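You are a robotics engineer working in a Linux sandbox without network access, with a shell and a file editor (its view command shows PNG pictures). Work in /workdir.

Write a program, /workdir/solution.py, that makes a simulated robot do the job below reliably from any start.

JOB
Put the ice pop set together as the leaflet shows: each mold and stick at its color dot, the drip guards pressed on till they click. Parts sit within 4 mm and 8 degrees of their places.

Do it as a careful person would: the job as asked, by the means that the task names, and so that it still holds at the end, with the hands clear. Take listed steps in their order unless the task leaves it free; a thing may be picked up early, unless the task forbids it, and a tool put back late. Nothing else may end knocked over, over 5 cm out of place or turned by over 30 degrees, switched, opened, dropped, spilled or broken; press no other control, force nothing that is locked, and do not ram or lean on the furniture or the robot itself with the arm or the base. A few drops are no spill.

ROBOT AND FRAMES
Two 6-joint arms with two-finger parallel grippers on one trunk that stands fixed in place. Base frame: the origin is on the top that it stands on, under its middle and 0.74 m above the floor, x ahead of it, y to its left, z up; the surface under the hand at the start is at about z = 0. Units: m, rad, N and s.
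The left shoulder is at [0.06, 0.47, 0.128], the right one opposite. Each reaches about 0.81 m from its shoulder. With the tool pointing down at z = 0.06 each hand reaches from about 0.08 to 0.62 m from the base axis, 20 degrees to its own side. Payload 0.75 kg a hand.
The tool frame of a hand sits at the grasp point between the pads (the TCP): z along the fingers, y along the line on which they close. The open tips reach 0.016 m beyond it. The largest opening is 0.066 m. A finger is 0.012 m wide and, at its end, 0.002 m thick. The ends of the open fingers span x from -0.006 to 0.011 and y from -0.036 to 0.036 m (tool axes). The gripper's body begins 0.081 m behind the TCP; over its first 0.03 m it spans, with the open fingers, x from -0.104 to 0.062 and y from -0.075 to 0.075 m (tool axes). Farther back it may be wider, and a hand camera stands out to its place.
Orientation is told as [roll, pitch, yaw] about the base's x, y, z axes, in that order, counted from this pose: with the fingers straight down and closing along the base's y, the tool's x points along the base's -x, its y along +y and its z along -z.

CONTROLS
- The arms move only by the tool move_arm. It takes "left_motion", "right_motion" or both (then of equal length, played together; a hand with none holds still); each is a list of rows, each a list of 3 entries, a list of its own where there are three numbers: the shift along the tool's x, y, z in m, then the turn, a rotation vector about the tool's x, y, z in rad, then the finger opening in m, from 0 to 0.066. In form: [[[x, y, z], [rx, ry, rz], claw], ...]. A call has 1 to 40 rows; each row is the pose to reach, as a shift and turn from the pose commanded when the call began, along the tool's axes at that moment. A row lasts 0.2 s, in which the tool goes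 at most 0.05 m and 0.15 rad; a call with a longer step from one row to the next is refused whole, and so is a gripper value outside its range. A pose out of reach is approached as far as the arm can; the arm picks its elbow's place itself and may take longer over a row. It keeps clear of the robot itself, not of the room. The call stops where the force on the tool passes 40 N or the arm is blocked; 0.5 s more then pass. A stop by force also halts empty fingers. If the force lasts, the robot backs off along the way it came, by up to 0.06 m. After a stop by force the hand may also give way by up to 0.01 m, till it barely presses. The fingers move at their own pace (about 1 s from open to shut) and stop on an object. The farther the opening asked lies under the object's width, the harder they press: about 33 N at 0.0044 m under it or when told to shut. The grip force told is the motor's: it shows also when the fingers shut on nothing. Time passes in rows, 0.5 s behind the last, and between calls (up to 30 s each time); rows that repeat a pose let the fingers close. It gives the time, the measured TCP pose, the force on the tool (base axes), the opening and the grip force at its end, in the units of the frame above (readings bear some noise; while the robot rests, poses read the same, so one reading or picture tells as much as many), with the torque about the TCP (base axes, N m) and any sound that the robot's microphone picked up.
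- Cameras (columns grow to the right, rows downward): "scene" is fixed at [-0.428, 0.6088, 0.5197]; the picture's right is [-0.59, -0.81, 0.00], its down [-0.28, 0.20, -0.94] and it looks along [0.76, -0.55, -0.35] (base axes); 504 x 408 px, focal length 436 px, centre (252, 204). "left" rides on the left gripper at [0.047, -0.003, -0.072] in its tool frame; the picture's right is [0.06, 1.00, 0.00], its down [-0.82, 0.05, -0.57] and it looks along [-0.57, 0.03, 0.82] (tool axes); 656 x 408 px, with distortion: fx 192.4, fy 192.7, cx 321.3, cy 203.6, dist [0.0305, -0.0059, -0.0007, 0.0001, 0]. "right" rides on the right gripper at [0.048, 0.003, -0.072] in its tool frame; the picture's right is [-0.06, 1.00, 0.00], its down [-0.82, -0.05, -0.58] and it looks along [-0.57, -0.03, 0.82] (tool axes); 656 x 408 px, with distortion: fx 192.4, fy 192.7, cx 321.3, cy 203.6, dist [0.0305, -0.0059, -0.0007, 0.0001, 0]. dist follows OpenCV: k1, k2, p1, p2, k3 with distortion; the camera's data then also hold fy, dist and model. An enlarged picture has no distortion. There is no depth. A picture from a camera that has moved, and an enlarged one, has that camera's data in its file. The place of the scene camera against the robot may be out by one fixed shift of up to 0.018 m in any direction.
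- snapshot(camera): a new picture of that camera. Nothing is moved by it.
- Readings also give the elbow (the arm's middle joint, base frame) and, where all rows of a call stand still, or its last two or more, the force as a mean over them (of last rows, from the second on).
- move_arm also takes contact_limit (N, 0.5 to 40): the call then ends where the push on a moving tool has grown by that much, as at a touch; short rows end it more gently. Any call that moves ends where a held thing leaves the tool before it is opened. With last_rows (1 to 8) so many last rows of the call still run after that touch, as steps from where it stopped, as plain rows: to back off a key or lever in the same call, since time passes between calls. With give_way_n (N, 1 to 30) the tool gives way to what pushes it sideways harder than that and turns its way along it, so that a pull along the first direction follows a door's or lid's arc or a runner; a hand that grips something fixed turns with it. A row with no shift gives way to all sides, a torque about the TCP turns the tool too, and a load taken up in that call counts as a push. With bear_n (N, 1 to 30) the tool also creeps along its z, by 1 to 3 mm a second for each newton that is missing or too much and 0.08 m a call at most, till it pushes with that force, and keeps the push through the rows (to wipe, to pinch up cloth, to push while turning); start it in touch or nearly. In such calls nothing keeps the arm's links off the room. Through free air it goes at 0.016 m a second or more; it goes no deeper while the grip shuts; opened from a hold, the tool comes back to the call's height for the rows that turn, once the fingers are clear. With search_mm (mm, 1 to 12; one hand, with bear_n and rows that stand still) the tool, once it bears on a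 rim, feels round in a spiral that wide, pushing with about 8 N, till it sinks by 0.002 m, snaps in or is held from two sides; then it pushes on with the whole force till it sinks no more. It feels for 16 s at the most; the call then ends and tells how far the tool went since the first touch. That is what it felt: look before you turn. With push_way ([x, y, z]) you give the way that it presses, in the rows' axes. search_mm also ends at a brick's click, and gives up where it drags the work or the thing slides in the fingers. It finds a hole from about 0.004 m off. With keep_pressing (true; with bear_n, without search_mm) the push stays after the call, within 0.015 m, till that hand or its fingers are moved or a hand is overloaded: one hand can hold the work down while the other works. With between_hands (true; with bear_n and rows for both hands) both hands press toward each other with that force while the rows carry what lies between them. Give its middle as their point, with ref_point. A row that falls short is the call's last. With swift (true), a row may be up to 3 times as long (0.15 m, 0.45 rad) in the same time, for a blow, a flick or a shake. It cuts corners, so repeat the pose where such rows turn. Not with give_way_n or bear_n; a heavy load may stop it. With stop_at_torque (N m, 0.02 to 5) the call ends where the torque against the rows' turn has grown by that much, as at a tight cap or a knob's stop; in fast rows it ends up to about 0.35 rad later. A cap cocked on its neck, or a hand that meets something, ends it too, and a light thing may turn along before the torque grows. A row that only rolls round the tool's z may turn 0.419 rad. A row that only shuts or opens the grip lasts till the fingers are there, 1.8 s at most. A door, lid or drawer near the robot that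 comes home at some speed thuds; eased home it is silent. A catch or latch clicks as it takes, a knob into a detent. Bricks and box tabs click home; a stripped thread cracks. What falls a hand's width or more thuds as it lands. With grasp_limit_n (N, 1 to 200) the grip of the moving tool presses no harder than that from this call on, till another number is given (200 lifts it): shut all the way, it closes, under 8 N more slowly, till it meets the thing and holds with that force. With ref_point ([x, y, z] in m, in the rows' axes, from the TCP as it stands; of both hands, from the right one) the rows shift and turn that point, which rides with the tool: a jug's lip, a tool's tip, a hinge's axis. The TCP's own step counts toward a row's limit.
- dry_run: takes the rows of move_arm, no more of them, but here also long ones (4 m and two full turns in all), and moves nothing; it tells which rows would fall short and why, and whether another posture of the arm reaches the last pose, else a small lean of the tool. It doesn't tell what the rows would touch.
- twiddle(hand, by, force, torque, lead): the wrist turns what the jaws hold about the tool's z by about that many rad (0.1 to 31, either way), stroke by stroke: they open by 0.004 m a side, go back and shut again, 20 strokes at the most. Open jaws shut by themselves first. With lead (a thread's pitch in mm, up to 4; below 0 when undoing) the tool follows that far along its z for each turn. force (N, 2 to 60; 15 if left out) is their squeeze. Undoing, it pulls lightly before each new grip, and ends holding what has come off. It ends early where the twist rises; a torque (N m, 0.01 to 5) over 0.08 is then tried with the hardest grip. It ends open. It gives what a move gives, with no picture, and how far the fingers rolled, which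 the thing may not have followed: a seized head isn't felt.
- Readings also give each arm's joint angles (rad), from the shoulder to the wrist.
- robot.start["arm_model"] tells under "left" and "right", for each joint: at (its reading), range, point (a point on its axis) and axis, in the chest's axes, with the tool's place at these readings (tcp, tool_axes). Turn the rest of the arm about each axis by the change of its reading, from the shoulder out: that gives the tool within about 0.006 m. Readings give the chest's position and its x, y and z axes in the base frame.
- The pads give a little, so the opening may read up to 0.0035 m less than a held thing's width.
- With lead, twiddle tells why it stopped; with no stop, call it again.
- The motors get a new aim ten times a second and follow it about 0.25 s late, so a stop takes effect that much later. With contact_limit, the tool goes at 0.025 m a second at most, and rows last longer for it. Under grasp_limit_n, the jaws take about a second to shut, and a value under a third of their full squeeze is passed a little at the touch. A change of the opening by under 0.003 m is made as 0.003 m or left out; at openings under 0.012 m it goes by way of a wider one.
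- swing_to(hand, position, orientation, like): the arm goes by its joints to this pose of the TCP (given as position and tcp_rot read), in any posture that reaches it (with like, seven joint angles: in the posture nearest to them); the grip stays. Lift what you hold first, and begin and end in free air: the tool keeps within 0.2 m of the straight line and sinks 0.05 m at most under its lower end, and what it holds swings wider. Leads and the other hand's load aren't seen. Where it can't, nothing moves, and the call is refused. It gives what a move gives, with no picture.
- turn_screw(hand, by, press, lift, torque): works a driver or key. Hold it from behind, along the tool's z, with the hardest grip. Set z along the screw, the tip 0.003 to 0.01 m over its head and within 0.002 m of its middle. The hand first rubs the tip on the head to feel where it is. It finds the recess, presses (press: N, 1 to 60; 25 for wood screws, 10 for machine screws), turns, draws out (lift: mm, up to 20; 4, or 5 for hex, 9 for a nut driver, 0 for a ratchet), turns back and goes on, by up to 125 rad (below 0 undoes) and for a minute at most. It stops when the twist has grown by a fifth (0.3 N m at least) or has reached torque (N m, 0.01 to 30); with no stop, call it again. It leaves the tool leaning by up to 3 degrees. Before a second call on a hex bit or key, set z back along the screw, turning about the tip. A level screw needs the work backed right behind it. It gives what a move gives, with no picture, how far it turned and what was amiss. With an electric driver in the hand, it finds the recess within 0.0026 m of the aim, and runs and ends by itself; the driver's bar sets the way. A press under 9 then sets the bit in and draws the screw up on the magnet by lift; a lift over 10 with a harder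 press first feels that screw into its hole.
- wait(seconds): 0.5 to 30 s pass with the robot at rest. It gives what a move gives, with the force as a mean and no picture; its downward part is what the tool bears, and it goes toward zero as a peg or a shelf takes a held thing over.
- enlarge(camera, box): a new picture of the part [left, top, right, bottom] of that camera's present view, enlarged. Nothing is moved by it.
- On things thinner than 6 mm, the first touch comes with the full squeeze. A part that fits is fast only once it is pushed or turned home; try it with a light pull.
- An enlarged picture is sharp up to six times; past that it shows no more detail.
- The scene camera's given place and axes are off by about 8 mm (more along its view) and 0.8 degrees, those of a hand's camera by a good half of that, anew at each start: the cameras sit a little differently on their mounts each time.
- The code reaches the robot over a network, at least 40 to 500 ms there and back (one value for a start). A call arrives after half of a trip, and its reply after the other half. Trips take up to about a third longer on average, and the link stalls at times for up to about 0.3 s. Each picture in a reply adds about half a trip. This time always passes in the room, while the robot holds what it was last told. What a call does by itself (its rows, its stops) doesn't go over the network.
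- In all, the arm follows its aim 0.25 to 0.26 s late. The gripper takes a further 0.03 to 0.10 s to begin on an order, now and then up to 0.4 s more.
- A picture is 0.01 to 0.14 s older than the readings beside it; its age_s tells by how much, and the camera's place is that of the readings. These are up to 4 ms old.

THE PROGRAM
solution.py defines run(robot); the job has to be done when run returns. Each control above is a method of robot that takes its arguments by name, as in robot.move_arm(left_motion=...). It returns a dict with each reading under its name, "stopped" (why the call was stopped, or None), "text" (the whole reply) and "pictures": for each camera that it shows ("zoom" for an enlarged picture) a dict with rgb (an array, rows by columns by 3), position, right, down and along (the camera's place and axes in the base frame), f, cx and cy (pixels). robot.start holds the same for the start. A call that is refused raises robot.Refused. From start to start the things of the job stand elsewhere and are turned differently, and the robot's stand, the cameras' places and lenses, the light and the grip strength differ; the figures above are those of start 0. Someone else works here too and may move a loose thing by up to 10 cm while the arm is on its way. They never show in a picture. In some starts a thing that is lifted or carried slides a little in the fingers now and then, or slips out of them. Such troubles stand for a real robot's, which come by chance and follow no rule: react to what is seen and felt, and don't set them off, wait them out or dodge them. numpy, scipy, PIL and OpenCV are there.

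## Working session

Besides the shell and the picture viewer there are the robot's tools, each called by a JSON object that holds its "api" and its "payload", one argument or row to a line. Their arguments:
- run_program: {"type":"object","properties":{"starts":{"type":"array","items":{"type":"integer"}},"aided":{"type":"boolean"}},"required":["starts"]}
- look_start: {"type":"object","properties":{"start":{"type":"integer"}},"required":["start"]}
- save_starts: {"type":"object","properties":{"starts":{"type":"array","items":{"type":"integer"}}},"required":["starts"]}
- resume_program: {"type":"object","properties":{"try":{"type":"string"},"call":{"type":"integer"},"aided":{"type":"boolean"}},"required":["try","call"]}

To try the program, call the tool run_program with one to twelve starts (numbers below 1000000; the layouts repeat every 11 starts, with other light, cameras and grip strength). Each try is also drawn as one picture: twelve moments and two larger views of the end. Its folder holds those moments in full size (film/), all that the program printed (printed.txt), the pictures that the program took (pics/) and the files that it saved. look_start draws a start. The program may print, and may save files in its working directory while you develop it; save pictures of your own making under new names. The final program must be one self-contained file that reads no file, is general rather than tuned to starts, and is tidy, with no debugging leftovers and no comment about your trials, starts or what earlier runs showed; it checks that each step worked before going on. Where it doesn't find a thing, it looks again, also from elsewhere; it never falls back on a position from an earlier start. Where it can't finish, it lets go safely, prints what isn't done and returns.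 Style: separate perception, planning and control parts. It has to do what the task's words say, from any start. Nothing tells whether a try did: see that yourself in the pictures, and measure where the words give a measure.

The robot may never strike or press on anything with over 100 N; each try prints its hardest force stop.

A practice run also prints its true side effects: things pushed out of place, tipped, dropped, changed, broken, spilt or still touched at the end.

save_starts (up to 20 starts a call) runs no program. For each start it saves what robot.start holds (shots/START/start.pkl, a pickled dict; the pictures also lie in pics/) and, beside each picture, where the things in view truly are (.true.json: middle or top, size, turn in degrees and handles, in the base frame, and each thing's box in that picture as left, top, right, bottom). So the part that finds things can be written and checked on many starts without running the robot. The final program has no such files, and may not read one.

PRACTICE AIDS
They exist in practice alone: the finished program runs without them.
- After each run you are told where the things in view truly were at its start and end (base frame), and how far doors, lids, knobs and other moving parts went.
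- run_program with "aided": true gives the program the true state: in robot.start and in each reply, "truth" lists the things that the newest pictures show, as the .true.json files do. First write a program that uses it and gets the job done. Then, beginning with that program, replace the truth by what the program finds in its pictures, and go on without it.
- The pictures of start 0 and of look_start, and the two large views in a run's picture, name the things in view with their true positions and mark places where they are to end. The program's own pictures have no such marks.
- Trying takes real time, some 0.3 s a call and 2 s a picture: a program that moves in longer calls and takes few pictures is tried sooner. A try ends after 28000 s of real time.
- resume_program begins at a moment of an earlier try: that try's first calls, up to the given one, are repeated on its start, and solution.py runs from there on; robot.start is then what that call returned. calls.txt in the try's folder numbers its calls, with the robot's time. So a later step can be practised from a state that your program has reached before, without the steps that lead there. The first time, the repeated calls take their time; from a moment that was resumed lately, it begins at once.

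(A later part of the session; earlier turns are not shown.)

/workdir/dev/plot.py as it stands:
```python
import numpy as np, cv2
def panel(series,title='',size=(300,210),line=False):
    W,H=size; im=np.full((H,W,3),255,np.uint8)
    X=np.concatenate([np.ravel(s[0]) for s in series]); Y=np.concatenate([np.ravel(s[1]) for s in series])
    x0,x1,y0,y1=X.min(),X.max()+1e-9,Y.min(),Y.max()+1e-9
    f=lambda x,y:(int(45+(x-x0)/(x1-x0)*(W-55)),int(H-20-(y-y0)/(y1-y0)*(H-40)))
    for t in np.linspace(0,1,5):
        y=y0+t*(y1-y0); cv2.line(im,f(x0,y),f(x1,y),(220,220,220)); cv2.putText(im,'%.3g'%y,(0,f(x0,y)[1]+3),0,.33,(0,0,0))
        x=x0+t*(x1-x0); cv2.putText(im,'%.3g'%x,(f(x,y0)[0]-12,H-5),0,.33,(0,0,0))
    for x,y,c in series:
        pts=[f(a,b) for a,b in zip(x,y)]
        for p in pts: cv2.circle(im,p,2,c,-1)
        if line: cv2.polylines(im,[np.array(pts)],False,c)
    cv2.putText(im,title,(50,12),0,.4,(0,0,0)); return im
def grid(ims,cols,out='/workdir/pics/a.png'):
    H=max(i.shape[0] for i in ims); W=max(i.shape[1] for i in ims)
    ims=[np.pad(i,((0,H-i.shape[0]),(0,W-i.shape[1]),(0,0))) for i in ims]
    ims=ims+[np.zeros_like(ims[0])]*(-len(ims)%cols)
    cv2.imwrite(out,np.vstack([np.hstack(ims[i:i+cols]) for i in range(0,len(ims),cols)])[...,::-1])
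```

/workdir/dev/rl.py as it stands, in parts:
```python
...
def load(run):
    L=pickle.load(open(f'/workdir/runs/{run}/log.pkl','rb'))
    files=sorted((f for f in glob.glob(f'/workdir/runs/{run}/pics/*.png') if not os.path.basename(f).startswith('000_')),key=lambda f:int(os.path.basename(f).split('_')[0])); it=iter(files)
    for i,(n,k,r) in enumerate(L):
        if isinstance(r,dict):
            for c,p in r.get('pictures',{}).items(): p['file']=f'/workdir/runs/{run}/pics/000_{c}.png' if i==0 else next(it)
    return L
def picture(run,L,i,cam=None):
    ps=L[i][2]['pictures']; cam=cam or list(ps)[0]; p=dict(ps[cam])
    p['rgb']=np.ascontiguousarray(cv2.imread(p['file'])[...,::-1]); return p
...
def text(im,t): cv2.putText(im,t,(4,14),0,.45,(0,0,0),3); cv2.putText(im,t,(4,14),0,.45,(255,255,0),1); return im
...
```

{"api": "run_program", "payload": {
  "starts": [6,17,10,14,28,21,23,24,26,27,30,33],
  "aided": true
}}

```text
start 6: the program ran to its end; ended at 968 s after 447 calls; force stops 0; side effects: none; picture: runs/026_start6/film.png
truly, at the start (base frame, m): ice pop stand middle [0.098, -0.107, 0.009], turned -119.0 degrees; ice pop mold middle [-0.118, 0.321, 0.012], turned -56.0 degrees; ice pop stick middle [0.358, -0.19, 0.064], turned -49.0 degrees; ice pop mold middle [0.05, 0.048, 0.023], turned 46.0 degrees; ice pop stick middle [0.44, -0.286, 0.064], turned -49.0 degrees; ice pop mold middle [0.126, 0.137, 0.012], turned -24.0 degrees; ice pop stick middle [0.318, -0.143, 0.064], turned -49.0 degrees; ice pop mold middle [-0.137, 0.127, 0.053], turned -44.0 degrees; ice pop stick middle [0.4, -0.239, 0.064], turned -49.0 degrees; drip guard middle [0.206, -0.225, 0.017], turned -169.0 degrees; drip guard middle [0.279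, -0.259, 0.017], turned -49.0 degrees; drip guard middle [0.319, -0.306, 0.017], turned -49.0 degrees; drip guard middle [0.36, -0.353, 0.017], turned -49.0 degrees; stick board middle [0.337, -0.25, 0.022], turned -49.0 degrees; leaflet middle [0.549, -0.099, 0.133], turned -48.0 degrees
truly, at the end (base frame, m): ice pop stand middle [0.095, -0.108, 0.009], turned -119.0 degrees; ice pop mold middle [0.147, -0.031, 0.049], turned 61.0 degrees; ice pop stick middle [0.147, -0.031, 0.085], turned 62.0 degrees; ice pop mold middle [0.117, -0.085, 0.049], turned -119.0 degrees; ice pop stick middle [0.116, -0.085, 0.085], turned 62.0 degrees; ice pop mold middle [0.086, -0.139, 0.049], turned -119.0 degrees; ice pop stick middle [0.086, -0.139, 0.085], turned 63.0 degrees; ice pop mold middle [0.057, -0.194, 0.049], turned -119.0 degrees; ice pop stick middle [0.056, -0.194, 0.085], turned -118.0 degrees; drip guard middle [0.117, -0.085, 0.096], turned -119.0 degrees; drip guard middle [0.057, -0.194, 0.096], turned 62.0 degrees; drip guard middle [0.147, -0.031, 0.096], turned -119.0 degrees; drip guard middle [0.086, -0.139, 0.096], turned 62.0 degrees; stick board middle [0.337, -0.25, 0.022], turned -49.0 degrees
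#133 the right arm has no free way.
The ice pop set is put together.
calls 448 real 1870 s in calls 1674 s

start 17: the program ran to its end; ended at 1529 s after 664 calls; force stops 0; side effects: none; picture: runs/026_start17/film.png
truly, at the start (base frame, m): ice pop stand middle [0.098, -0.107, 0.009], turned -119.0 degrees; ice pop mold middle [-0.118, 0.321, 0.012], turned -56.0 degrees; ice pop stick middle [0.358, -0.19, 0.064], turned -49.0 degrees; ice pop mold middle [0.05, 0.048, 0.023], turned 46.0 degrees; ice pop stick middle [0.44, -0.286, 0.064], turned -49.0 degrees; ice pop mold middle [0.126, 0.137, 0.012], turned -24.0 degrees; ice pop stick middle [0.318, -0.143, 0.064], turned -49.0 degrees; ice pop mold middle [-0.137, 0.127, 0.053], turned -44.0 degrees; ice pop stick middle [0.4, -0.239, 0.064], turned -49.0 degrees; drip guard middle [0.206, -0.225, 0.017], turned -169.0 degrees; drip guard middle [0.279, -0.259, 0.017], turned -49.0 degrees; drip guard middle [0.319, -0.306, 0.017], turned -49.0 degrees; drip guard middle [0.36, -0.353, 0.017], turned -49.0 degrees; stick board middle [0.337, -0.25, 0.022], turned -49.0 degrees; leaflet middle [0.549, -0.099, 0.133], turned -48.0 degrees
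truly, at the end (base frame, m): ice pop stand middle [0.096, -0.108, 0.009], turned -119.0 degrees; ice pop mold middle [0.149, -0.03, 0.049], turned -119.0 degrees; ice pop stick middle [0.149, -0.03, 0.085], turned 62.0 degrees; ice pop mold middle [0.119, -0.085, 0.049], turned -119.0 degrees; ice pop stick middle [0.119, -0.085, 0.085], turned -118.0 degrees; ice pop mold middle [0.088, -0.139, 0.049], turned -119.0 degrees; ice pop stick middle [0.088, -0.139, 0.085], turned -118.0 degrees; ice pop mold middle [0.058, -0.193, 0.049], turned -119.0 degrees; ice pop stick middle [0.058, -0.193, 0.085], turned 61.0 degrees; drip guard middle [0.119, -0.085, 0.096], turned -119.0 degrees; drip guard middle [0.058, -0.193, 0.096], turned -119.0 degrees; drip guard middle [0.149, -0.03, 0.096], turned 61.0 degrees; drip guard middle [0.088, -0.139, 0.096], turned 62.0 degrees; stick board middle [0.337, -0.25, 0.022], turned -49.0 degrees
#50 the views of the stand do not agree.
#106 the stand is nowhere to be seen.
#216 the right arm has no free way.
#241 the part does not go in.
#353 the part does not go in.
#365 the part does not go in.
#375 the part does not go in.
#386 the part does not go in.
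The ice pop set is put together.
calls 665 real 2774 s in calls 2509 s

start 10: the program ran to its end; ended at 1102 s after 508 calls; force stops 0; side effects: none; picture: runs/026_start10/film.png
truly, at the start (base frame, m): ice pop stand middle [0.215, -0.088, 0.009], turned -143.0 degrees; ice pop mold middle [0.314, 0.271, 0.053], turned -85.0 degrees; ice pop stick middle [0.349, -0.328, 0.064], turned -90.0 degrees; ice pop mold middle [0.127, 0.19, 0.012], turned -10.0 degrees; ice pop stick middle [0.349, -0.455, 0.064], turned -90.0 degrees; ice pop mold middle [0.325, 0.043, 0.023], turned -138.0 degrees; ice pop stick middle [0.349, -0.266, 0.064], turned -90.0 degrees; ice pop mold middle [0.183, 0.345, 0.012], turned 101.0 degrees; ice pop stick middle [0.349, -0.393, 0.064], turned -90.0 degrees; drip guard middle [0.206, -0.253, 0.017], turned -90.0 degrees; drip guard middle [0.244, -0.329, 0.017], turned -90.0 degrees; drip guard middle [0.244, -0.391, 0.017], turned -90.0 degrees; drip guard middle [0.2, -0.463, 0.017], turned 109.0 degrees; stick board middle [0.294, -0.36, 0.022], turned -90.0 degrees; leaflet middle [0.541, -0.405, 0.133], turned -83.0 degrees; mold board middle [0.3, 0.2, 0.012], turned -90.0 degrees
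truly, at the end (base frame, m): ice pop stand middle [0.216, -0.087, 0.009], turned -143.0 degrees; ice pop mold middle [0.295, -0.038, 0.049], turned 37.0 degrees; ice pop stick middle [0.296, -0.038, 0.085], turned 39.0 degrees; ice pop mold middle [0.246, -0.075, 0.049], turned -143.0 degrees; ice pop stick middle [0.246, -0.075, 0.085], turned 37.0 degrees; ice pop mold middle [0.197, -0.111, 0.049], turned 37.0 degrees; ice pop stick middle [0.196, -0.111, 0.085], turned 36.0 degrees; ice pop mold middle [0.147, -0.15, 0.049], turned -143.0 degrees; ice pop stick middle [0.148, -0.15, 0.085], turned 37.0 degrees; drip guard middle [0.246, -0.075, 0.096], turned 37.0 degrees; drip guard middle [0.295, -0.038, 0.096], turned -142.0 degrees; drip guard middle [0.147, -0.15, 0.096], turned 36.0 degrees; drip guard middle [0.197, -0.111, 0.096], turned 36.0 degrees; stick board middle [0.294, -0.36, 0.022], turned -90.0 degrees; leaflet middle [0.541, -0.405, 0.133], turned -83.0 degrees; mold board middle [0.3, 0.2, 0.012], turned -90.0 degrees
#142 the part does not go in.
#313 the drip guard is not where it was.
The ice pop set is put together.
calls 509 real 2159 s in calls 1953 s

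start 14: the program ran to its end; ended at 1065 s after 509 calls; force stops 0; side effects: none; picture: runs/026_start14/film.png
truly, at the start (base frame, m): ice pop stand middle [0.226, -0.001, 0.009], turned -164.0 degrees; ice pop mold middle [0.352, 0.292, 0.053], turned -90.0 degrees; ice pop stick middle [0.357, -0.245, 0.064], turned -82.0 degrees; ice pop mold middle [0.203, 0.2, 0.053], turned 169.0 degrees; ice pop stick middle [0.374, -0.371, 0.064], turned -82.0 degrees; ice pop mold middle [0.401, 0.183, 0.053], turned 142.0 degrees; ice pop stick middle [0.348, -0.184, 0.064], turned -82.0 degrees; ice pop mold middle [0.285, 0.332, 0.053], turned 71.0 degrees; ice pop stick middle [0.366, -0.309, 0.064], turned -82.0 degrees; drip guard middle [0.244, -0.2, 0.017], turned -82.0 degrees; drip guard middle [0.253, -0.261, 0.017], turned -82.0 degrees; drip guard middle [0.261, -0.322, 0.017], turned -82.0 degrees; drip guard middle [0.211, -0.407, 0.012], turned -166.0 degrees; stick board middle [0.307, -0.285, 0.022], turned -82.0 degrees; leaflet middle [0.566, -0.409, 0.133], turned -94.0 degrees; mold board middle [0.3, 0.25, 0.012], turned -90.0 degrees
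truly, at the end (base frame, m): ice pop stand middle [0.226, -0.003, 0.009], turned -164.0 degrees; ice pop mold middle [0.318, 0.014, 0.049], turned 16.0 degrees; ice pop stick middle [0.318, 0.015, 0.085], turned 16.0 degrees; ice pop mold middle [0.257, -0.003, 0.049], turned 16.0 degrees; ice pop stick middle [0.257, -0.002, 0.085], turned 17.0 degrees; ice pop mold middle [0.198, -0.019, 0.049], turned -164.0 degrees; ice pop stick middle [0.198, -0.019, 0.085], turned -164.0 degrees; ice pop mold middle [0.138, -0.037, 0.049], turned 16.0 degrees; ice pop stick middle [0.138, -0.037, 0.085], turned 15.0 degrees; drip guard middle [0.257, -0.003, 0.096], turned 17.0 degrees; drip guard middle [0.318, 0.014, 0.096], turned 16.0 degrees; drip guard middle [0.198, -0.019, 0.096], turned -164.0 degrees; drip guard middle [0.138, -0.037, 0.096], turned 15.0 degrees; stick board middle [0.307, -0.286, 0.022], turned -82.0 degrees; mold board middle [0.3, 0.25, 0.012], turned -90.0 degrees; leaflet middle [0.566, -0.409, 0.133], turned -94.0 degrees
#118 the part does not go in.
#350 the drip guard is not where it was.
#476 the green stick is not where it was.
The ice pop set is put together.
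calls 510 real 2074 s in calls 1863 s

start 28: the program ran to its end; ended at 1266 s after 496 calls; force stops 0; side effects: none; picture: runs/026_start28/film.png
truly, at the start (base frame, m): ice pop stand middle [0.098, -0.107, 0.009], turned -119.0 degrees; ice pop mold middle [-0.118, 0.321, 0.012], turned -56.0 degrees; ice pop stick middle [0.358, -0.19, 0.064], turned -49.0 degrees; ice pop mold middle [0.05, 0.048, 0.023], turned 46.0 degrees; ice pop stick middle [0.44, -0.286, 0.064], turned -49.0 degrees; ice pop mold middle [0.126, 0.137, 0.012], turned -24.0 degrees; ice pop stick middle [0.318, -0.143, 0.064], turned -49.0 degrees; ice pop mold middle [-0.137, 0.127, 0.053], turned -44.0 degrees; ice pop stick middle [0.4, -0.239, 0.064], turned -49.0 degrees; drip guard middle [0.206, -0.225, 0.017], turned -169.0 degrees; drip guard middle [0.279, -0.259, 0.017], turned -49.0 degrees; drip guard middle [0.319, -0.306, 0.017], turned -49.0 degrees; drip guard middle [0.36, -0.353, 0.017], turned -49.0 degrees; stick board middle [0.337, -0.25, 0.022], turned -49.0 degrees; leaflet middle [0.549, -0.099, 0.133], turned -48.0 degrees
truly, at the end (base frame, m): ice pop stand middle [0.098, -0.108, 0.009], turned -119.0 degrees; ice pop mold middle [0.15, -0.03, 0.049], turned 61.0 degrees; ice pop stick middle [0.15, -0.031, 0.085], turned 63.0 degrees; ice pop mold middle [0.12, -0.084, 0.049], turned -119.0 degrees; ice pop stick middle [0.12, -0.084, 0.085], turned -119.0 degrees; ice pop mold middle [0.089, -0.138, 0.049], turned -119.0 degrees; ice pop stick middle [0.089, -0.138, 0.085], turned -119.0 degrees; ice pop mold middle [0.059, -0.192, 0.049], turned -119.0 degrees; ice pop stick middle [0.059, -0.192, 0.085], turned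 -119.0 degrees; drip guard middle [0.089, -0.138, 0.096], turned 61.0 degrees; drip guard middle [0.15, -0.03, 0.096], turned -118.0 degrees; drip guard middle [0.12, -0.084, 0.096], turned -119.0 degrees; drip guard middle [0.059, -0.192, 0.096], turned 61.0 degrees; stick board middle [0.337, -0.25, 0.022], turned -49.0 degrees
#127 the right arm has no free way.
#168 the part does not go in.
#477 the part does not go in.
The ice pop set is put together.
calls 497 real 2320 s in calls 2114 s

start 21: the program ran to its end; ended at 1112 s after 522 calls; force stops 0; side effects: none; picture: runs/026_start21/film.png
truly, at the start (base frame, m): ice pop stand middle [0.215, -0.088, 0.009], turned -143.0 degrees; ice pop mold middle [0.314, 0.271, 0.053], turned -85.0 degrees; ice pop stick middle [0.349, -0.328, 0.064], turned -90.0 degrees; ice pop mold middle [0.127, 0.19, 0.012], turned -10.0 degrees; ice pop stick middle [0.349, -0.455, 0.064], turned -90.0 degrees; ice pop mold middle [0.325, 0.043, 0.023], turned -138.0 degrees; ice pop stick middle [0.349, -0.266, 0.064], turned -90.0 degrees; ice pop mold middle [0.183, 0.345, 0.012], turned 101.0 degrees; ice pop stick middle [0.349, -0.393, 0.064], turned -90.0 degrees; drip guard middle [0.206, -0.253, 0.017], turned -90.0 degrees; drip guard middle [0.244, -0.329, 0.017], turned -90.0 degrees; drip guard middle [0.244, -0.391, 0.017], turned -90.0 degrees; drip guard middle [0.2, -0.463, 0.017], turned 109.0 degrees; stick board middle [0.294, -0.36, 0.022], turned -90.0 degrees; leaflet middle [0.541, -0.405, 0.133], turned -83.0 degrees; mold board middle [0.3, 0.2, 0.012], turned -90.0 degrees
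truly, at the end (base frame, m): ice pop stand middle [0.216, -0.088, 0.009], turned -143.0 degrees; ice pop mold middle [0.295, -0.039, 0.049], turned 37.0 degrees; ice pop stick middle [0.296, -0.038, 0.085], turned 37.0 degrees; ice pop mold middle [0.245, -0.076, 0.049], turned -143.0 degrees; ice pop stick middle [0.246, -0.076, 0.085], turned 37.0 degrees; ice pop mold middle [0.196, -0.113, 0.049], turned -143.0 degrees; ice pop stick middle [0.196, -0.113, 0.085], turned 37.0 degrees; ice pop mold middle [0.147, -0.15, 0.049], turned 37.0 degrees; ice pop stick middle [0.147, -0.149, 0.085], turned 36.0 degrees; drip guard middle [0.147, -0.15, 0.096], turned -144.0 degrees; drip guard middle [0.245, -0.076, 0.096], turned -143.0 degrees; drip guard middle [0.295, -0.039, 0.096], turned -143.0 degrees; drip guard middle [0.196, -0.113, 0.096], turned 37.0 degrees; stick board middle [0.294, -0.36, 0.022], turned -90.0 degrees; leaflet middle [0.541, -0.405, 0.133], turned -83.0 degrees; mold board middle [0.3, 0.2, 0.012], turned -90.0 degrees
#98 the green mold is not where it was.
The ice pop set is put together.
calls 523 real 2070 s in calls 1884 s

start 23: the program ran to its end; ended at 1050 s after 485 calls; force stops 0; side effects: none; picture: runs/026_start23/film.png
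truly, at the start (base frame, m): ice pop stand middle [0.22, -0.049, 0.009], turned 155.0 degrees; ice pop mold middle [0.367, 0.343, 0.012], turned -92.0 degrees; ice pop stick middle [0.356, -0.315, 0.064], turned -91.0 degrees; ice pop mold middle [0.128, 0.093, 0.012], turned -162.0 degrees; ice pop stick middle [0.354, -0.442, 0.064], turned -91.0 degrees; ice pop mold middle [0.304, 0.122, 0.053], turned 87.0 degrees; ice pop stick middle [0.357, -0.253, 0.064], turned -91.0 degrees; ice pop mold middle [0.123, 0.218, 0.012], turned 12.0 degrees; ice pop stick middle [0.355, -0.38, 0.064], turned -91.0 degrees; drip guard middle [0.252, -0.253, 0.017], turned -91.0 degrees; drip guard middle [0.251, -0.315, 0.017], turned -91.0 degrees; drip guard middle [0.25, -0.377, 0.017], turned -91.0 degrees; drip guard middle [0.215, -0.46, 0.017], turned -64.0 degrees; stick board middle [0.3, -0.347, 0.022], turned -91.0 degrees; mold board middle [0.295, 0.197, 0.012], turned -88.0 degrees; leaflet middle [0.578, -0.444, 0.133], turned -89.0 degrees
truly, at the end (base frame, m): ice pop stand middle [0.221, -0.048, 0.009], turned 155.0 degrees; ice pop mold middle [0.302, -0.095, 0.049], turned 155.0 degrees; ice pop stick middle [0.302, -0.094, 0.085], turned -24.0 degrees; ice pop mold middle [0.246, -0.069, 0.049], turned -25.0 degrees; ice pop stick middle [0.246, -0.068, 0.085], turned -24.0 degrees; ice pop mold middle [0.189, -0.042, 0.049], turned 155.0 degrees; ice pop stick middle [0.19, -0.042, 0.085], turned 154.0 degrees; ice pop mold middle [0.133, -0.015, 0.049], turned -25.0 degrees; ice pop stick middle [0.133, -0.016, 0.085], turned -25.0 degrees; drip guard middle [0.246, -0.069, 0.096], turned 156.0 degrees; drip guard middle [0.189, -0.042, 0.096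], turned 155.0 degrees; drip guard middle [0.302, -0.095, 0.096], turned 155.0 degrees; drip guard middle [0.133, -0.015, 0.096], turned -25.0 degrees; stick board middle [0.3, -0.347, 0.022], turned -91.0 degrees; leaflet middle [0.578, -0.444, 0.133], turned -89.0 degrees; mold board middle [0.295, 0.197, 0.012], turned -88.0 degrees
The ice pop set is put together.
calls 486 real 2035 s in calls 1844 s

start 24: the program ran to its end; ended at 959 s after 462 calls; force stops 0; side effects: none; picture: runs/026_start24/film.png
truly, at the start (base frame, m): ice pop stand middle [0.212, -0.047, 0.009], turned 18.0 degrees; ice pop mold middle [0.402, 0.286, 0.053], turned -115.0 degrees; ice pop stick middle [0.367, -0.316, 0.064], turned -92.0 degrees; ice pop mold middle [0.257, 0.151, 0.053], turned -86.0 degrees; ice pop stick middle [0.362, -0.442, 0.064], turned -92.0 degrees; ice pop mold middle [0.361, 0.069, 0.012], turned -91.0 degrees; ice pop stick middle [0.37, -0.254, 0.064], turned -92.0 degrees; ice pop mold middle [0.301, 0.271, 0.053], turned -178.0 degrees; ice pop stick middle [0.364, -0.38, 0.064], turned -92.0 degrees; drip guard middle [0.305, -0.218, 0.015], turned -174.0 degrees; drip guard middle [0.262, -0.313, 0.017], turned -92.0 degrees; drip guard middle [0.217, -0.388, 0.017], turned 167.0 degrees; drip guard middle [0.229, -0.47, 0.015], turned -121.0 degrees; stick board middle [0.311, -0.346, 0.022], turned -92.0 degrees; leaflet middle [0.576, -0.462, 0.133], turned -87.0 degrees; mold board middle [0.306, 0.197, 0.012], turned -86.0 degrees
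truly, at the end (base frame, m): ice pop stand middle [0.212, -0.048, 0.009], turned 18.0 degrees; ice pop mold middle [0.121, -0.069, 0.049], turned -162.0 degrees; ice pop stick middle [0.121, -0.07, 0.085], turned 18.0 degrees; ice pop mold middle [0.18, -0.05, 0.049], turned 18.0 degrees; ice pop stick middle [0.18, -0.049, 0.085], turned 18.0 degrees; ice pop mold middle [0.239, -0.031, 0.049], turned -162.0 degrees; ice pop stick middle [0.239, -0.031, 0.085], turned -161.0 degrees; ice pop mold middle [0.298, -0.012, 0.049], turned 18.0 degrees; ice pop stick middle [0.298, -0.012, 0.085], turned 19.0 degrees; drip guard middle [0.298, -0.012, 0.096], turned -161.0 degrees; drip guard middle [0.239, -0.031, 0.096], turned -162.0 degrees; drip guard middle [0.18, -0.05, 0.096], turned -162.0 degrees; drip guard middle [0.121, -0.069, 0.096], turned -161.0 degrees; stick board middle [0.311, -0.347, 0.022], turned -93.0 degrees; leaflet middle [0.576, -0.462, 0.133], turned -87.0 degrees; mold board middle [0.306, 0.197, 0.012], turned -86.0 degrees
#234 the fingers missed the drip guard.
The ice pop set is put together.
calls 463 real 1894 s in calls 1700 s

start 26: the program ran to its end; ended at 946 s after 416 calls; force stops 0; side effects: none; picture: runs/026_start26/film.png
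truly, at the start (base frame, m): ice pop stand middle [0.269, -0.061, 0.009], turned 106.0 degrees; ice pop mold middle [0.273, 0.276, 0.053], turned -153.0 degrees; ice pop stick middle [0.35, -0.318, 0.064], turned -90.0 degrees; ice pop mold middle [0.238, 0.081, 0.026], turned 106.0 degrees; ice pop stick middle [0.35, -0.444, 0.064], turned -90.0 degrees; ice pop mold middle [0.344, 0.153, 0.053], turned -82.0 degrees; ice pop stick middle [0.35, -0.256, 0.064], turned -90.0 degrees; ice pop mold middle [0.192, 0.205, 0.053], turned -90.0 degrees; ice pop stick middle [0.35, -0.382, 0.064], turned -90.0 degrees; drip guard middle [0.245, -0.257, 0.017], turned -90.0 degrees; drip guard middle [0.245, -0.319, 0.017], turned -90.0 degrees; drip guard middle [0.234, -0.375, 0.017], turned 101.0 degrees; drip guard middle [0.245, -0.443, 0.017], turned -90.0 degrees; stick board middle [0.295, -0.35, 0.022], turned -90.0 degrees; leaflet middle [0.57, -0.456, 0.133], turned -87.0 degrees; mold board middle [0.279, 0.221, 0.012], turned -76.0 degrees
truly, at the end (base frame, m): ice pop stand middle [0.269, -0.061, 0.009], turned 106.0 degrees; ice pop mold middle [0.288, -0.153, 0.049], turned -74.0 degrees; ice pop stick middle [0.288, -0.153, 0.085], turned 105.0 degrees; ice pop mold middle [0.27, -0.094, 0.049], turned -74.0 degrees; ice pop stick middle [0.27, -0.093, 0.085], turned 107.0 degrees; ice pop mold middle [0.253, -0.034, 0.049], turned 106.0 degrees; ice pop stick middle [0.253, -0.035, 0.085], turned 106.0 degrees; ice pop mold middle [0.236, 0.026, 0.049], turned -74.0 degrees; ice pop stick middle [0.236, 0.026, 0.085], turned -74.0 degrees; drip guard middle [0.236, 0.026, 0.096], turned -73.0 degrees; drip guard middle [0.288, -0.153, 0.096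], turned -75.0 degrees; drip guard middle [0.27, -0.094, 0.096], turned -73.0 degrees; drip guard middle [0.253, -0.034, 0.096], turned 106.0 degrees; stick board middle [0.295, -0.35, 0.022], turned -90.0 degrees; mold board middle [0.279, 0.221, 0.012], turned -76.0 degrees; leaflet middle [0.57, -0.456, 0.133], turned -87.0 degrees
#396 the part does not go in.
The ice pop set is put together.
calls 417 real 1811 s in calls 1629 s

start 27: the program ran to its end; ended at 939 s after 461 calls; force stops 0; side effects: none; picture: runs/026_start27/film.png
truly, at the start (base frame, m): ice pop stand middle [0.215, -0.132, 0.009], turned 178.0 degrees; ice pop mold middle [0.38, 0.284, 0.053], turned 110.0 degrees; ice pop stick middle [0.36, -0.311, 0.064], turned -90.0 degrees; ice pop mold middle [0.197, 0.13, 0.053], turned 179.0 degrees; ice pop stick middle [0.361, -0.438, 0.064], turned -90.0 degrees; ice pop mold middle [0.321, 0.042, 0.012], turned -86.0 degrees; ice pop stick middle [0.36, -0.249, 0.064], turned -90.0 degrees; ice pop mold middle [0.234, 0.208, 0.053], turned -104.0 degrees; ice pop stick middle [0.36, -0.376, 0.064], turned -90.0 degrees; drip guard middle [0.255, -0.251, 0.017], turned -90.0 degrees; drip guard middle [0.255, -0.313, 0.017], turned -90.0 degrees; drip guard middle [0.255, -0.375, 0.017], turned -90.0 degrees; drip guard middle [0.195, -0.466, 0.013], turned -3.0 degrees; stick board middle [0.305, -0.344, 0.022], turned -90.0 degrees; leaflet middle [0.548, -0.417, 0.133], turned -95.0 degrees; mold board middle [0.3, 0.2, 0.012], turned -90.0 degrees
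truly, at the end (base frame, m): ice pop stand middle [0.216, -0.133, 0.009], turned 178.0 degrees; ice pop mold middle [0.309, -0.145, 0.049], turned -2.0 degrees; ice pop stick middle [0.309, -0.144, 0.085], turned -1.0 degrees; ice pop mold middle [0.247, -0.142, 0.049], turned 178.0 degrees; ice pop stick middle [0.247, -0.142, 0.085], turned -2.0 degrees; ice pop mold middle [0.185, -0.14, 0.049], turned -2.0 degrees; ice pop stick middle [0.186, -0.14, 0.085], turned 177.0 degrees; ice pop mold middle [0.123, -0.137, 0.049], turned 178.0 degrees; ice pop stick middle [0.123, -0.137, 0.085], turned -2.0 degrees; drip guard middle [0.123, -0.137, 0.096], turned 178.0 degrees; drip guard middle [0.185, -0.14, 0.096], turned 178.0 degrees; drip guard middle [0.247, -0.142, 0.096], turned 178.0 degrees; drip guard middle [0.309, -0.145, 0.096], turned 178.0 degrees; stick board middle [0.305, -0.344, 0.022], turned -90.0 degrees; leaflet middle [0.548, -0.417, 0.133], turned -95.0 degrees; mold board middle [0.3, 0.2, 0.012], turned -90.0 degrees
The ice pop set is put together.
calls 462 real 1850 s in calls 1694 s

start 30: the program ran to its end; ended at 894 s after 433 calls; force stops 0; side effects: none; picture: runs/026_start30/film.png
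truly, at the start (base frame, m): ice pop stand middle [0.225, -0.063, 0.009], turned -2.0 degrees; ice pop mold middle [0.401, 0.336, 0.012], turned 71.0 degrees; ice pop stick middle [0.348, -0.313, 0.064], turned -86.0 degrees; ice pop mold middle [0.204, 0.142, 0.053], turned 62.0 degrees; ice pop stick middle [0.358, -0.439, 0.064], turned -86.0 degrees; ice pop mold middle [0.346, 0.037, 0.023], turned -14.0 degrees; ice pop stick middle [0.344, -0.251, 0.064], turned -86.0 degrees; ice pop mold middle [0.268, 0.29, 0.053], turned -97.0 degrees; ice pop stick middle [0.353, -0.377, 0.064], turned -86.0 degrees; drip guard middle [0.288, -0.217, 0.012], turned 95.0 degrees; drip guard middle [0.244, -0.322, 0.017], turned -86.0 degrees; drip guard middle [0.248, -0.383, 0.017], turned -86.0 degrees; drip guard middle [0.222, -0.45, 0.017], turned 74.0 degrees; leaflet middle [0.546, -0.445, 0.133], turned -92.0 degrees; stick board middle [0.296, -0.349, 0.022], turned -86.0 degrees; mold board middle [0.315, 0.203, 0.012], turned -97.0 degrees
truly, at the end (base frame, m): ice pop stand middle [0.224, -0.061, 0.009], turned -2.0 degrees; ice pop mold middle [0.132, -0.049, 0.049], turned 178.0 degrees; ice pop stick middle [0.132, -0.049, 0.085], turned -2.0 degrees; ice pop mold middle [0.193, -0.052, 0.049], turned 178.0 degrees; ice pop stick middle [0.193, -0.053, 0.085], turned -1.0 degrees; ice pop mold middle [0.255, -0.055, 0.049], turned 178.0 degrees; ice pop stick middle [0.255, -0.055, 0.085], turned 179.0 degrees; ice pop mold middle [0.318, -0.057, 0.049], turned 178.0 degrees; ice pop stick middle [0.318, -0.057, 0.085], turned -2.0 degrees; drip guard middle [0.255, -0.055, 0.096], turned 178.0 degrees; drip guard middle [0.193, -0.052, 0.096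], turned 178.0 degrees; drip guard middle [0.318, -0.057, 0.096], turned -3.0 degrees; drip guard middle [0.132, -0.049, 0.096], turned 177.0 degrees; stick board middle [0.296, -0.349, 0.022], turned -86.0 degrees; leaflet middle [0.546, -0.445, 0.133], turned -92.0 degrees; mold board middle [0.315, 0.203, 0.012], turned -97.0 degrees
The ice pop set is put together.
calls 434 real 1756 s in calls 1571 s

start 33: the program ran to its end; ended at 1186 s after 466 calls; force stops 0; side effects: none; picture: runs/026_start33/film.png
truly, at the start (base frame, m): ice pop stand middle [0.239, -0.046, 0.009], turned 107.0 degrees; ice pop mold middle [0.472, 0.299, 0.012], turned -170.0 degrees; ice pop stick middle [0.35, -0.318, 0.064], turned -90.0 degrees; ice pop mold middle [0.216, 0.189, 0.053], turned 94.0 degrees; ice pop stick middle [0.35, -0.444, 0.064], turned -90.0 degrees; ice pop mold middle [0.352, 0.158, 0.053], turned -90.0 degrees; ice pop stick middle [0.35, -0.256, 0.064], turned -90.0 degrees; ice pop mold middle [0.275, 0.279, 0.053], turned -139.0 degrees; ice pop stick middle [0.35, -0.382, 0.064], turned -90.0 degrees; drip guard middle [0.262, -0.239, 0.017], turned -179.0 degrees; drip guard middle [0.245, -0.319, 0.017], turned -90.0 degrees; drip guard middle [0.285, -0.392, 0.017], turned -124.0 degrees; drip guard middle [0.201, -0.482, 0.013], turned -109.0 degrees; stick board middle [0.295, -0.35, 0.022], turned -90.0 degrees; leaflet middle [0.554, -0.396, 0.133], turned -89.0 degrees; mold board middle [0.3, 0.2, 0.012], turned -90.0 degrees
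truly, at the end (base frame, m): ice pop stand middle [0.239, -0.046, 0.009], turned 107.0 degrees; ice pop mold middle [0.258, -0.137, 0.049], turned -73.0 degrees; ice pop stick middle [0.259, -0.137, 0.085], turned -73.0 degrees; ice pop mold middle [0.241, -0.078, 0.049], turned 107.0 degrees; ice pop stick middle [0.241, -0.078, 0.085], turned -73.0 degrees; ice pop mold middle [0.223, -0.018, 0.049], turned 107.0 degrees; ice pop stick middle [0.223, -0.018, 0.085], turned -73.0 degrees; ice pop mold middle [0.205, 0.041, 0.049], turned -73.0 degrees; ice pop stick middle [0.205, 0.041, 0.085], turned -73.0 degrees; drip guard middle [0.223, -0.018, 0.096], turned -73.0 degrees; drip guard middle [0.258, -0.137, 0.096], turned 107.0 degrees; drip guard middle [0.241, -0.078, 0.096], turned -73.0 degrees; drip guard middle [0.205, 0.041, 0.096], turned 107.0 degrees; stick board middle [0.295, -0.35, 0.022], turned -90.0 degrees; leaflet middle [0.554, -0.396, 0.133], turned -89.0 degrees; mold board middle [0.3, 0.2, 0.012], turned -90.0 degrees
#196 the part does not go in.
#213 the drip guard is not where it was.
The ice pop set is put together.
calls 467 real 2212 s in calls 2009 s
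```

```bash
cd /workdir/dev; ls ../runs/026_start6/; tail -5 ../runs/026_start6/printed.txt | cut -c1-200; cat tr.sh; ./tr.sh 026_start17 0 135 | cut -c1-150 | head -90
```

```text
calls.txt
film
film.png
log.pkl
notes.pkl
pics
printed.txt
solution.py
trace.txt
#133 the right arm has no free way.
The ice pop set is put together.
calls 448 real 1870 s in calls 1674 s
#!/bin/bash
# tr.sh RUN from to [grep -v pattern]
awk -v a=$2 -v b=$3 '{ if ($2 ~ /^#/) c=substr($2,2)+0; if (c>=a && c<=b) print }' ../runs/$1/trace.txt | grep -Ev "${4:-XXXX}" | cut -c1-140
  88 #36 mapped 17 views 
  88 #36 identify stand at 494 -3 9: 529 -1 7 tilt 0 q0.28 f0.79 a0.55 c0.76 n171 views 1 
  88 #36   stand q0.44 f0.78 a0.33 c1.00 n239 
  88 #36 identify stand at 470 38 9: 517 25 15 tilt 4 q0.27 f0.84 a0.61 c0.94 n112 views 1 
  88 #36   stand q0.31 f0.70 a0.42 c1.00 n136 
  88 #36 identify stand at 62 -84 9: 66 -90 8 tilt 1 q0.79 f0.87 a0.63 c1.00 n371 views 1 
  88 #36   stand q0.78 f0.85 a0.61 c1.00 n368 
  88 #36 identify stand at 108 -136 9: 110 -130 9 tilt 1 q0.58 f0.97 a0.66 c0.92 n264 views 1 
  88 #36   stand q0.74 f0.94 a0.72 c1.00 n349 
  88 #36 identify stand at 150 -27 9: 137 -78 15 tilt 5 q0.47 f0.78 a0.55 c0.87 n226 views 1 
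  88 #36   stand q0.48 f0.78 a0.55 c1.00 n228 
  97 #38   stand q0.65 f0.87 a0.45 c1.00 n246 
 101 #40   stand q0.88 f0.86 a0.55 c1.00 n434 
 108 #42   stand q0.16 f0.27 a-0.20 c1.00 n7 
 111 #44   stand q0.31 f0.49 a0.00 c1.00 n1 
 119 #46   stand q0.14 f0.27 a-0.24 c1.00 n19 
 123 #48   stand q0.08 f0.24 a0.00 c1.00 n0 
 128 #50   stand q0.12 f0.12 a0.00 c1.00 n9 
Trouble: the views of the stand do not agree.
 213 #89 identify stand at 120 -586 9: 113 -556 11 tilt 2 q0.32 f0.90 a0.60 c0.47 n141 views 1 
 213 #89   stand q0.34 f0.93 a0.47 c1.00 n150 
 213 #89 identify stand at 150 -588 9: 141 -623 9 tilt 1 q0.04 f0.91 a0.65 c0.52 n16 views 1 
 213 #89   stand q0.17 f0.86 a0.31 c1.00 n83 
 213 #89 identify stand at 500 48 9: 502 43 11 tilt 5 q0.31 f0.82 a0.60 c0.68 n164 views 1 
 213 #89   stand q0.41 f0.74 a0.56 c1.00 n237 
 213 #89 identify stand at 527 -64 9: 525 0 13 tilt 1 q0.25 f0.85 a0.62 c0.80 n121 views 1 
 213 #89   stand q0.35 f0.85 a0.56 c1.00 n157 
 213 #89 identify stand at 464 92 9: 441 73 10 tilt 4 q0.35 f0.93 a0.54 c0.44 n180 views 1 
 213 #89   stand q0.37 f0.87 a0.48 c1.00 n190 
 213 #89 identify stand at 441 -37 9: 438 -29 8 tilt 5 q0.24 f0.88 a0.64 c0.66 n113 views 1 
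 213 #89   stand q0.43 f0.79 a0.60 c1.00 n244 
 213 #89 identify stand at -156 510 9: -150 512 6 tilt 3 q0.36 f0.60 a0.29 c0.29 n174 views 1 
 213 #89   stand q0.37 f0.58 a0.26 c1.00 n174 
 213 #89 identify stand at -69 533 9: -122 534 9 tilt 1 q0.49 f0.84 a0.52 c0.82 n150 views 1 
 213 #89   stand q0.46 f0.72 a0.51 c1.00 n218 
 213 #89 identify stand at 506 -15 9: 507 1 8 tilt 1 q0.31 f0.87 a0.64 c0.78 n158 views 1 
 213 #89   stand q0.38 f0.87 a0.64 c1.00 n196 
 213 #89 identify stand at 554 -200 9: 518 -170 11 tilt 0 q0.43 f0.76 a0.40 c0.97 n69 views 1 
 213 #89   stand q0.56 f0.71 a0.31 c1.00 n50 
 213 #89 identify stand at 75 -107 9: 118 -122 16 tilt 3 q0.67 f0.89 a0.69 c0.70 n319 views 1 
 213 #89   stand q0.71 f0.85 a0.61 c1.00 n333 
 213 #89 identify stand at 42 -39 9: 41 -40 12 tilt 2 q0.48 f0.82 a0.58 c0.82 n258 views 1 
 213 #89   stand q0.58 f0.81 a0.56 c1.00 n318 
 213 #89 identify stand at 14 -150 9: 19 -92 3 tilt 5 q0.48 f0.65 a0.32 c0.90 n271 views 1 
 213 #89   stand q0.58 f0.81 a0.56 c1.00 n317 
 213 #89 identify stand at -150 -363 9: -137 -407 12 tilt 6 q0.10 f0.99 a0.39 c0.47 n58 views 1 
 213 #89   stand q0.16 f0.99 a0.18 c1.00 n68 
 213 #89 identify stand at -190 -333 9: -197 -341 9 tilt 4 q0.47 f0.78 a0.42 c0.45 n177 views 1 
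 213 #89   stand q0.50 f0.77 a0.41 c1.00 n189 
 213 #89 identify stand at -108 -414 9: -142 -421 9 tilt 6 q0.48 f0.82 a0.31 c0.87 n219 views 1 
 213 #89   stand q0.62 f0.73 a0.15 c1.00 n288 
 213 #89 identify stand at -334 -185 9: -387 -167 10 tilt 0 q0.17 f0.78 a0.59 c0.57 n84 views 1 
 213 #89   stand q0.26 f0.95 a0.43 c1.00 n96 
 213 #89 identify stand at -312 -261 9: -321 -274 9 tilt 9 q0.53 f0.82 a0.36 c0.45 n258 views 1 
 213 #89   stand q0.58 f0.82 a0.45 c1.00 n295 
 213 #89 identify stand at 155 513 9: 165 470 12 tilt 2 q0.48 f0.86 a0.61 c0.57 n263 views 1 
 213 #89   stand q0.53 f0.84 a0.60 c1.00 n289 
 213 #89 identify stand at 169 502 9: 145 492 11 tilt 4 q0.35 f0.88 a0.46 c0.51 n214 views 1 
 213 #89   stand q0.42 f0.69 a0.24 c1.00 n259 
 213 #89 identify stand at 357 -684 9: 359 -712 13 tilt 2 q0.28 f0.84 a0.54 c0.44 n95 views 1 
 213 #89   stand q0.38 f0.69 a0.15 c1.00 n69 
 213 #89 identify stand at 215 -667 9: 208 -676 13 tilt 9 q0.17 f0.59 a0.44 c0.39 n99 views 1 
 213 #89   stand q0.24 f0.68 a0.49 c1.00 n113 
 213 #89 identify stand at 334 -675 9: 350 -656 7 tilt 1 q0.53 f0.80 a0.48 c0.39 n258 views 1 
 213 #89   stand q0.56 f0.80 a0.32 c1.00 n265 
 213 #89 identify stand at -10 378 9: -22 411 11 tilt 1 q0.45 f0.66 a0.48 c0.58 n251 views 1 
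 213 #89   stand q0.46 f0.62 a0.41 c1.00 n254 
 213 #89 identify stand at -36 402 9: -24 419 8 tilt 3 q0.38 f0.74 a0.55 c0.89 n227 views 1 
 213 #89   stand q0.44 f0.81 a0.61 c1.00 n253 
 238 #94 identify stand at 57 -124 9: 54 -120 7 tilt 5 q0.92 f0.83 a0.28 c0.99 n50 views 1 
 238 #94   stand q0.88 f0.95 a0.33 c1.00 n56 
 246 #98 identify stand at -99 -407 9: -63 -413 10 tilt 1 q0.28 f0.94 a0.46 c0.76 n108 views 1 
 246 #98   stand q0.45 f0.76 a-0.04 c1.00 n111 
 246 #98 identify stand at -132 -406 9: -122 -413 12 tilt 3 q0.18 f0.98 a0.57 c0.44 n37 views 1 
 246 #98   stand q0.24 f0.91 a0.48 c1.00 n45 
 246 #98 identify stand at -200 -309 9: -194 -350 11 tilt 2 q0.10 f0.98 a0.26 c0.89 n18 views 1 
 246 #98   stand q0.12 f0.98 a0.26 c1.00 n25 
 254 #102 identify stand at -297 -276 9: -267 -292 9 tilt 3 q0.14 f0.99 a0.70 c0.58 n54 views 1 
 254 #102   stand q0.37 f0.98 a0.67 c1.00 n136 
 254 #102 identify stand at -350 -153 9: -360 -201 11 tilt 2 q0.18 f0.97 a0.51 c0.63 n27 views 1 
 254 #102   stand q0.46 f0.97 a0.16 c1.00 n78 
 254 #102 identify stand at -255 -304 9: -248 -307 13 tilt 1 q0.14 f0.98 a0.57 c0.84 n60 views 1 
 254 #102   stand q0.21 f0.96 a0.31 c1.00 n81 
 254 #102 identify stand at -373 -179 9: -388 -160 12 tilt 7 q0.11 f0.97 a0.37 c0.74 n16 views 1 
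 254 #102   stand q0.24 f0.97 a0.34 c1.00 n39 
 270 #106 identify stand at 270 -693 9: 266 -705 14 tilt 2 q0.22 f0.70 a0.45 c0.94 n62 views 1 
 270 #106   stand q0.37 f0.81 a0.26 c1.00 n148 
 270 #106 identify stand at 320 -704 9: 311 -719 11 tilt 4 q0.19 f0.86 a0.59 c0.95 n67 views 1 
 270 #106   stand q0.38 f0.93 a0.48 c1.00 n80 
Trouble: the stand is nowhere to be seen.
```

```bash
cd /workdir/dev; cat ../src/e_calibration.py; cat v.py | head -40; ./tr.sh 026_start17 107 175 "identify stand" | cut -c1-150 | head -60
```

```text
class Calibration:
    """Where an arm truly is for its readings: offsets of its joints, of its camera's mount and of its base."""
    SPREAD = np.array([0.02, 0.02, 0.02, 0.05, 0.03, 0.03] + [0.005] * 3 + [0.008] * 3 + [0.003] * 3 + [0.006] * 3)

    def __init__(self, side, mount, palette, errors=np.zeros(18)):
        self.side, self.mount, self.palette = side, mount, palette
        self.adopt(errors)

    def adopt(self, errors):
        self.errors = errors
        self.base = shift(*SHOULDER[self.side]) @ from_twist(errors[12:]) @ shift(*-SHOULDER[self.side])
        self.eye = self.mount @ from_twist(errors[6:12])

    def links(self, joints):
        return [self.base @ pose for pose in link_poses(self.side, joints + self.errors[:6])]

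    def tool(self, joints):
        return self.base @ tool_pose(self.side, joints + self.errors[:6])

    def camera(self, joints):
        return self.tool(joints) @ self.eye

    def joints(self, tool):
        return solve_joints(self.side, invert(self.base) @ tool) - self.errors[:6]

    def sensitivity(self, joints, stand):
        """How the stand seems to shift and turn (in its own frame) for each error, then for a move on the table."""
        seen = invert(self.camera(joints)) @ stand
        changed = [Calibration(self.side, self.mount, None, self.errors + step).camera(joints) for step in 1e-5 * np.eye(18)]
        slopes = np.moveaxis(to_twist(invert(seen) @ invert(np.array(changed)) @ stand), 0, -1) / 1e-5
        return np.concatenate([slopes, np.broadcast_to(np.eye(6)[:, [0, 1, 5]], slopes.shape[:-1] + (3,))], -1)


class Sighting:
    """The stand as one view shows it: its pose in the camera's frame, and how firmly (in its own frame)."""
    NOISE = np.array([0.4 * MM, 0.4 * MM, 0.5 * MM, 0.003, 0.002, 0.002])

    def __init__(self, view, fit):
        rotation = np.kron(np.eye(2), fit.pose[:3, :3])
        doubt = np.linalg.inv(rotation.T @ fit.information @ rotation + np.eye(6)) + np.diag(self.NOISE ** 2)
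        self.view, self.seen = view, invert(view.camera) @ fit.pose
        self.firmness, self.misfit = np.linalg.cholesky(np.linalg.inv(doubt)).T, 0.0


def calibrate(calibrations, sightings):
    """Finds the errors with which all sightings show the stand in one place on the table; returns that place."""
    spread = np.concatenate([Calibration.SPREAD] * len(calibrations) + [np.full(3, 100)])
    stand = levelled(sightings[-1].view.camera @ sightings[-1].seen, STAND.half[Z])
    for tolerance in (np.inf, 30, 10, 5, 4, 4):
        errors = np.concatenate([calibration.errors for calibration in calibrations] + [np.zeros(3)])
        information, pull = np.diag(spread ** -2.0), -errors / spread ** 2
        for sighting in sightings:
            calibration, joints = sighting.view.calibration, sighting.view.joints
            miss = sighting.firmness @ to_twist(invert(stand) @ calibration.camera(joints) @ sighting.seen)
            slope = np.zeros((6, len(spread)))
            columns = np.r_[18 * calibrations.index(calibration) + np.arange(18), -3:0]
            slope[:, columns] = sighting.firmness @ calibration.sensitivity(joints, stand)
            sighting.misfit = length(miss)
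            trust = 1 / (1 + (sighting.misfit / tolerance) ** 2)
            information, pull = information + trust * slope.T @ slope, pull + trust * slope.T @ miss
        *steps, (x, y, yaw) = np.split(np.linalg.solve(information, pull), 18 * np.arange(1, len(calibrations) + 1))
        for calibration, step in zip(calibrations, steps):
            calibration.adopt(calibration.errors + step)
        stand = stand @ shift(x, y) @ turn(Z, yaw)
    return stand


def read_dots(stand, views):
    """The colour of the dot at each slot."""
    dots = place_points(stand, np.array([rounded_outline(0.004, 0.004, 0.004, 0.009) + (x, DOT_Y, 0) for x in SLOT_X]))
    labels = np.hstack([labels_at(view, view.labels, dots) for view in views])
    return max(itertools.permutations(COLOUR_NAMES), key=lambda order: (labels == np.array(order)[:, None]).sum())
"""v.py RUN scale WxH cols call[:kind[:name]]... -> overlays of the recorded fits"""
import sys,rl,sol as S,numpy as np
from sol import *
from plot import grid
R=rl.Run(sys.argv[1]); sc=float(sys.argv[2]); crop=tuple(map(int,sys.argv[3].split('x'))) if 'x' in sys.argv[3] else None; ims=[]
for a in sys.argv[5:]:
    if '/' in a: R=rl.Run(a.split('/')[0]); a=a.split('/')[1]
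    c,*k=a.split(':'); ns=R.at(int(c),*(k[:1]),*k[1:]) if k and k[0] else R.at(int(c))
    items=[(R.part(n['part']).shape,n['pose']) for n in ns]
    for v in R.open(ns[-1])[0]: ims.append(rl.text((rl.draw(v,items,sc,crop) if crop else rl.draw(v,items,sc)[:,int(200*sc):int(470*sc)] if sys.argv[3]=="c" else rl.draw(v,items,sc)),a+' q%.2f'%ns[-1]['q']))
grid(ims,int(sys.argv[4]),'/workdir/pics/a.png')
 358 #145   stand q0.41 f0.55 a0.13 c1.00 n201 
 358 #145   stand q0.85 f0.85 a0.58 c1.00 n388 
 358 #145   stand q0.73 f0.91 a0.61 c1.00 n339 
 358 #145   stand q0.73 f0.91 a0.61 c1.00 n340 
 367 #147   stand q0.94 f0.97 a0.69 c1.00 n394 
 371 #149   stand q0.92 f0.93 a0.64 c1.00 n342 
 375 #151   stand q0.98 f0.94 a0.60 c1.00 n430 
 379 #153   stand q0.89 f0.90 a0.63 c1.00 n448 
 383 #155   stand q0.97 f0.95 a0.56 c1.00 n533 
 392 #157   stand q0.92 f0.96 a0.69 c1.00 n401 
 397 #159   stand q0.96 f0.95 a0.72 c1.00 n507 
 397 #159   misfits 1.5 1.4 1.8 1.0 1.8 1.0 1.1 
 406 #162   stand q0.95 f0.88 a0.67 c1.00 n508 
 411 #164   stand q0.91 f0.86 a0.62 c1.00 n413 
 418 #166   stand q0.87 f0.94 a0.42 c1.00 n434 
 426 #168   stand q0.93 f0.92 a0.71 c1.00 n506 
 431 #170   stand q0.96 f0.97 a0.63 c1.00 n559 
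 437 #172   stand q0.85 f0.83 a0.49 c1.00 n409 
 441 #174   stand q0.86 f0.84 a0.48 c1.00 n432 
 441 #174   misfits 1.5 1.4 1.8 1.0 1.8 1.0 1.1 0.8 1.3 0.5 0.7 1.2 1.1 1.1 
```

```bash
cd /workdir/dev; cat > t98.py <<'E'
import rl,sys,cv2,numpy as np
from plot import grid
run=sys.argv[1]; L=rl.load(run)
grid([rl.text(cv2.resize(rl.picture(run,L,int(i))['rgb'],None,fx=.5,fy=.5),'%s %s'%(i,L[int(i)][1]['camera'])) for i in sys.argv[2:]],4,'/workdir/pics/a.png')
E
python t98.py 026_start17 38 40 42 44 46 48 50 94
```

```text
(no output)
```

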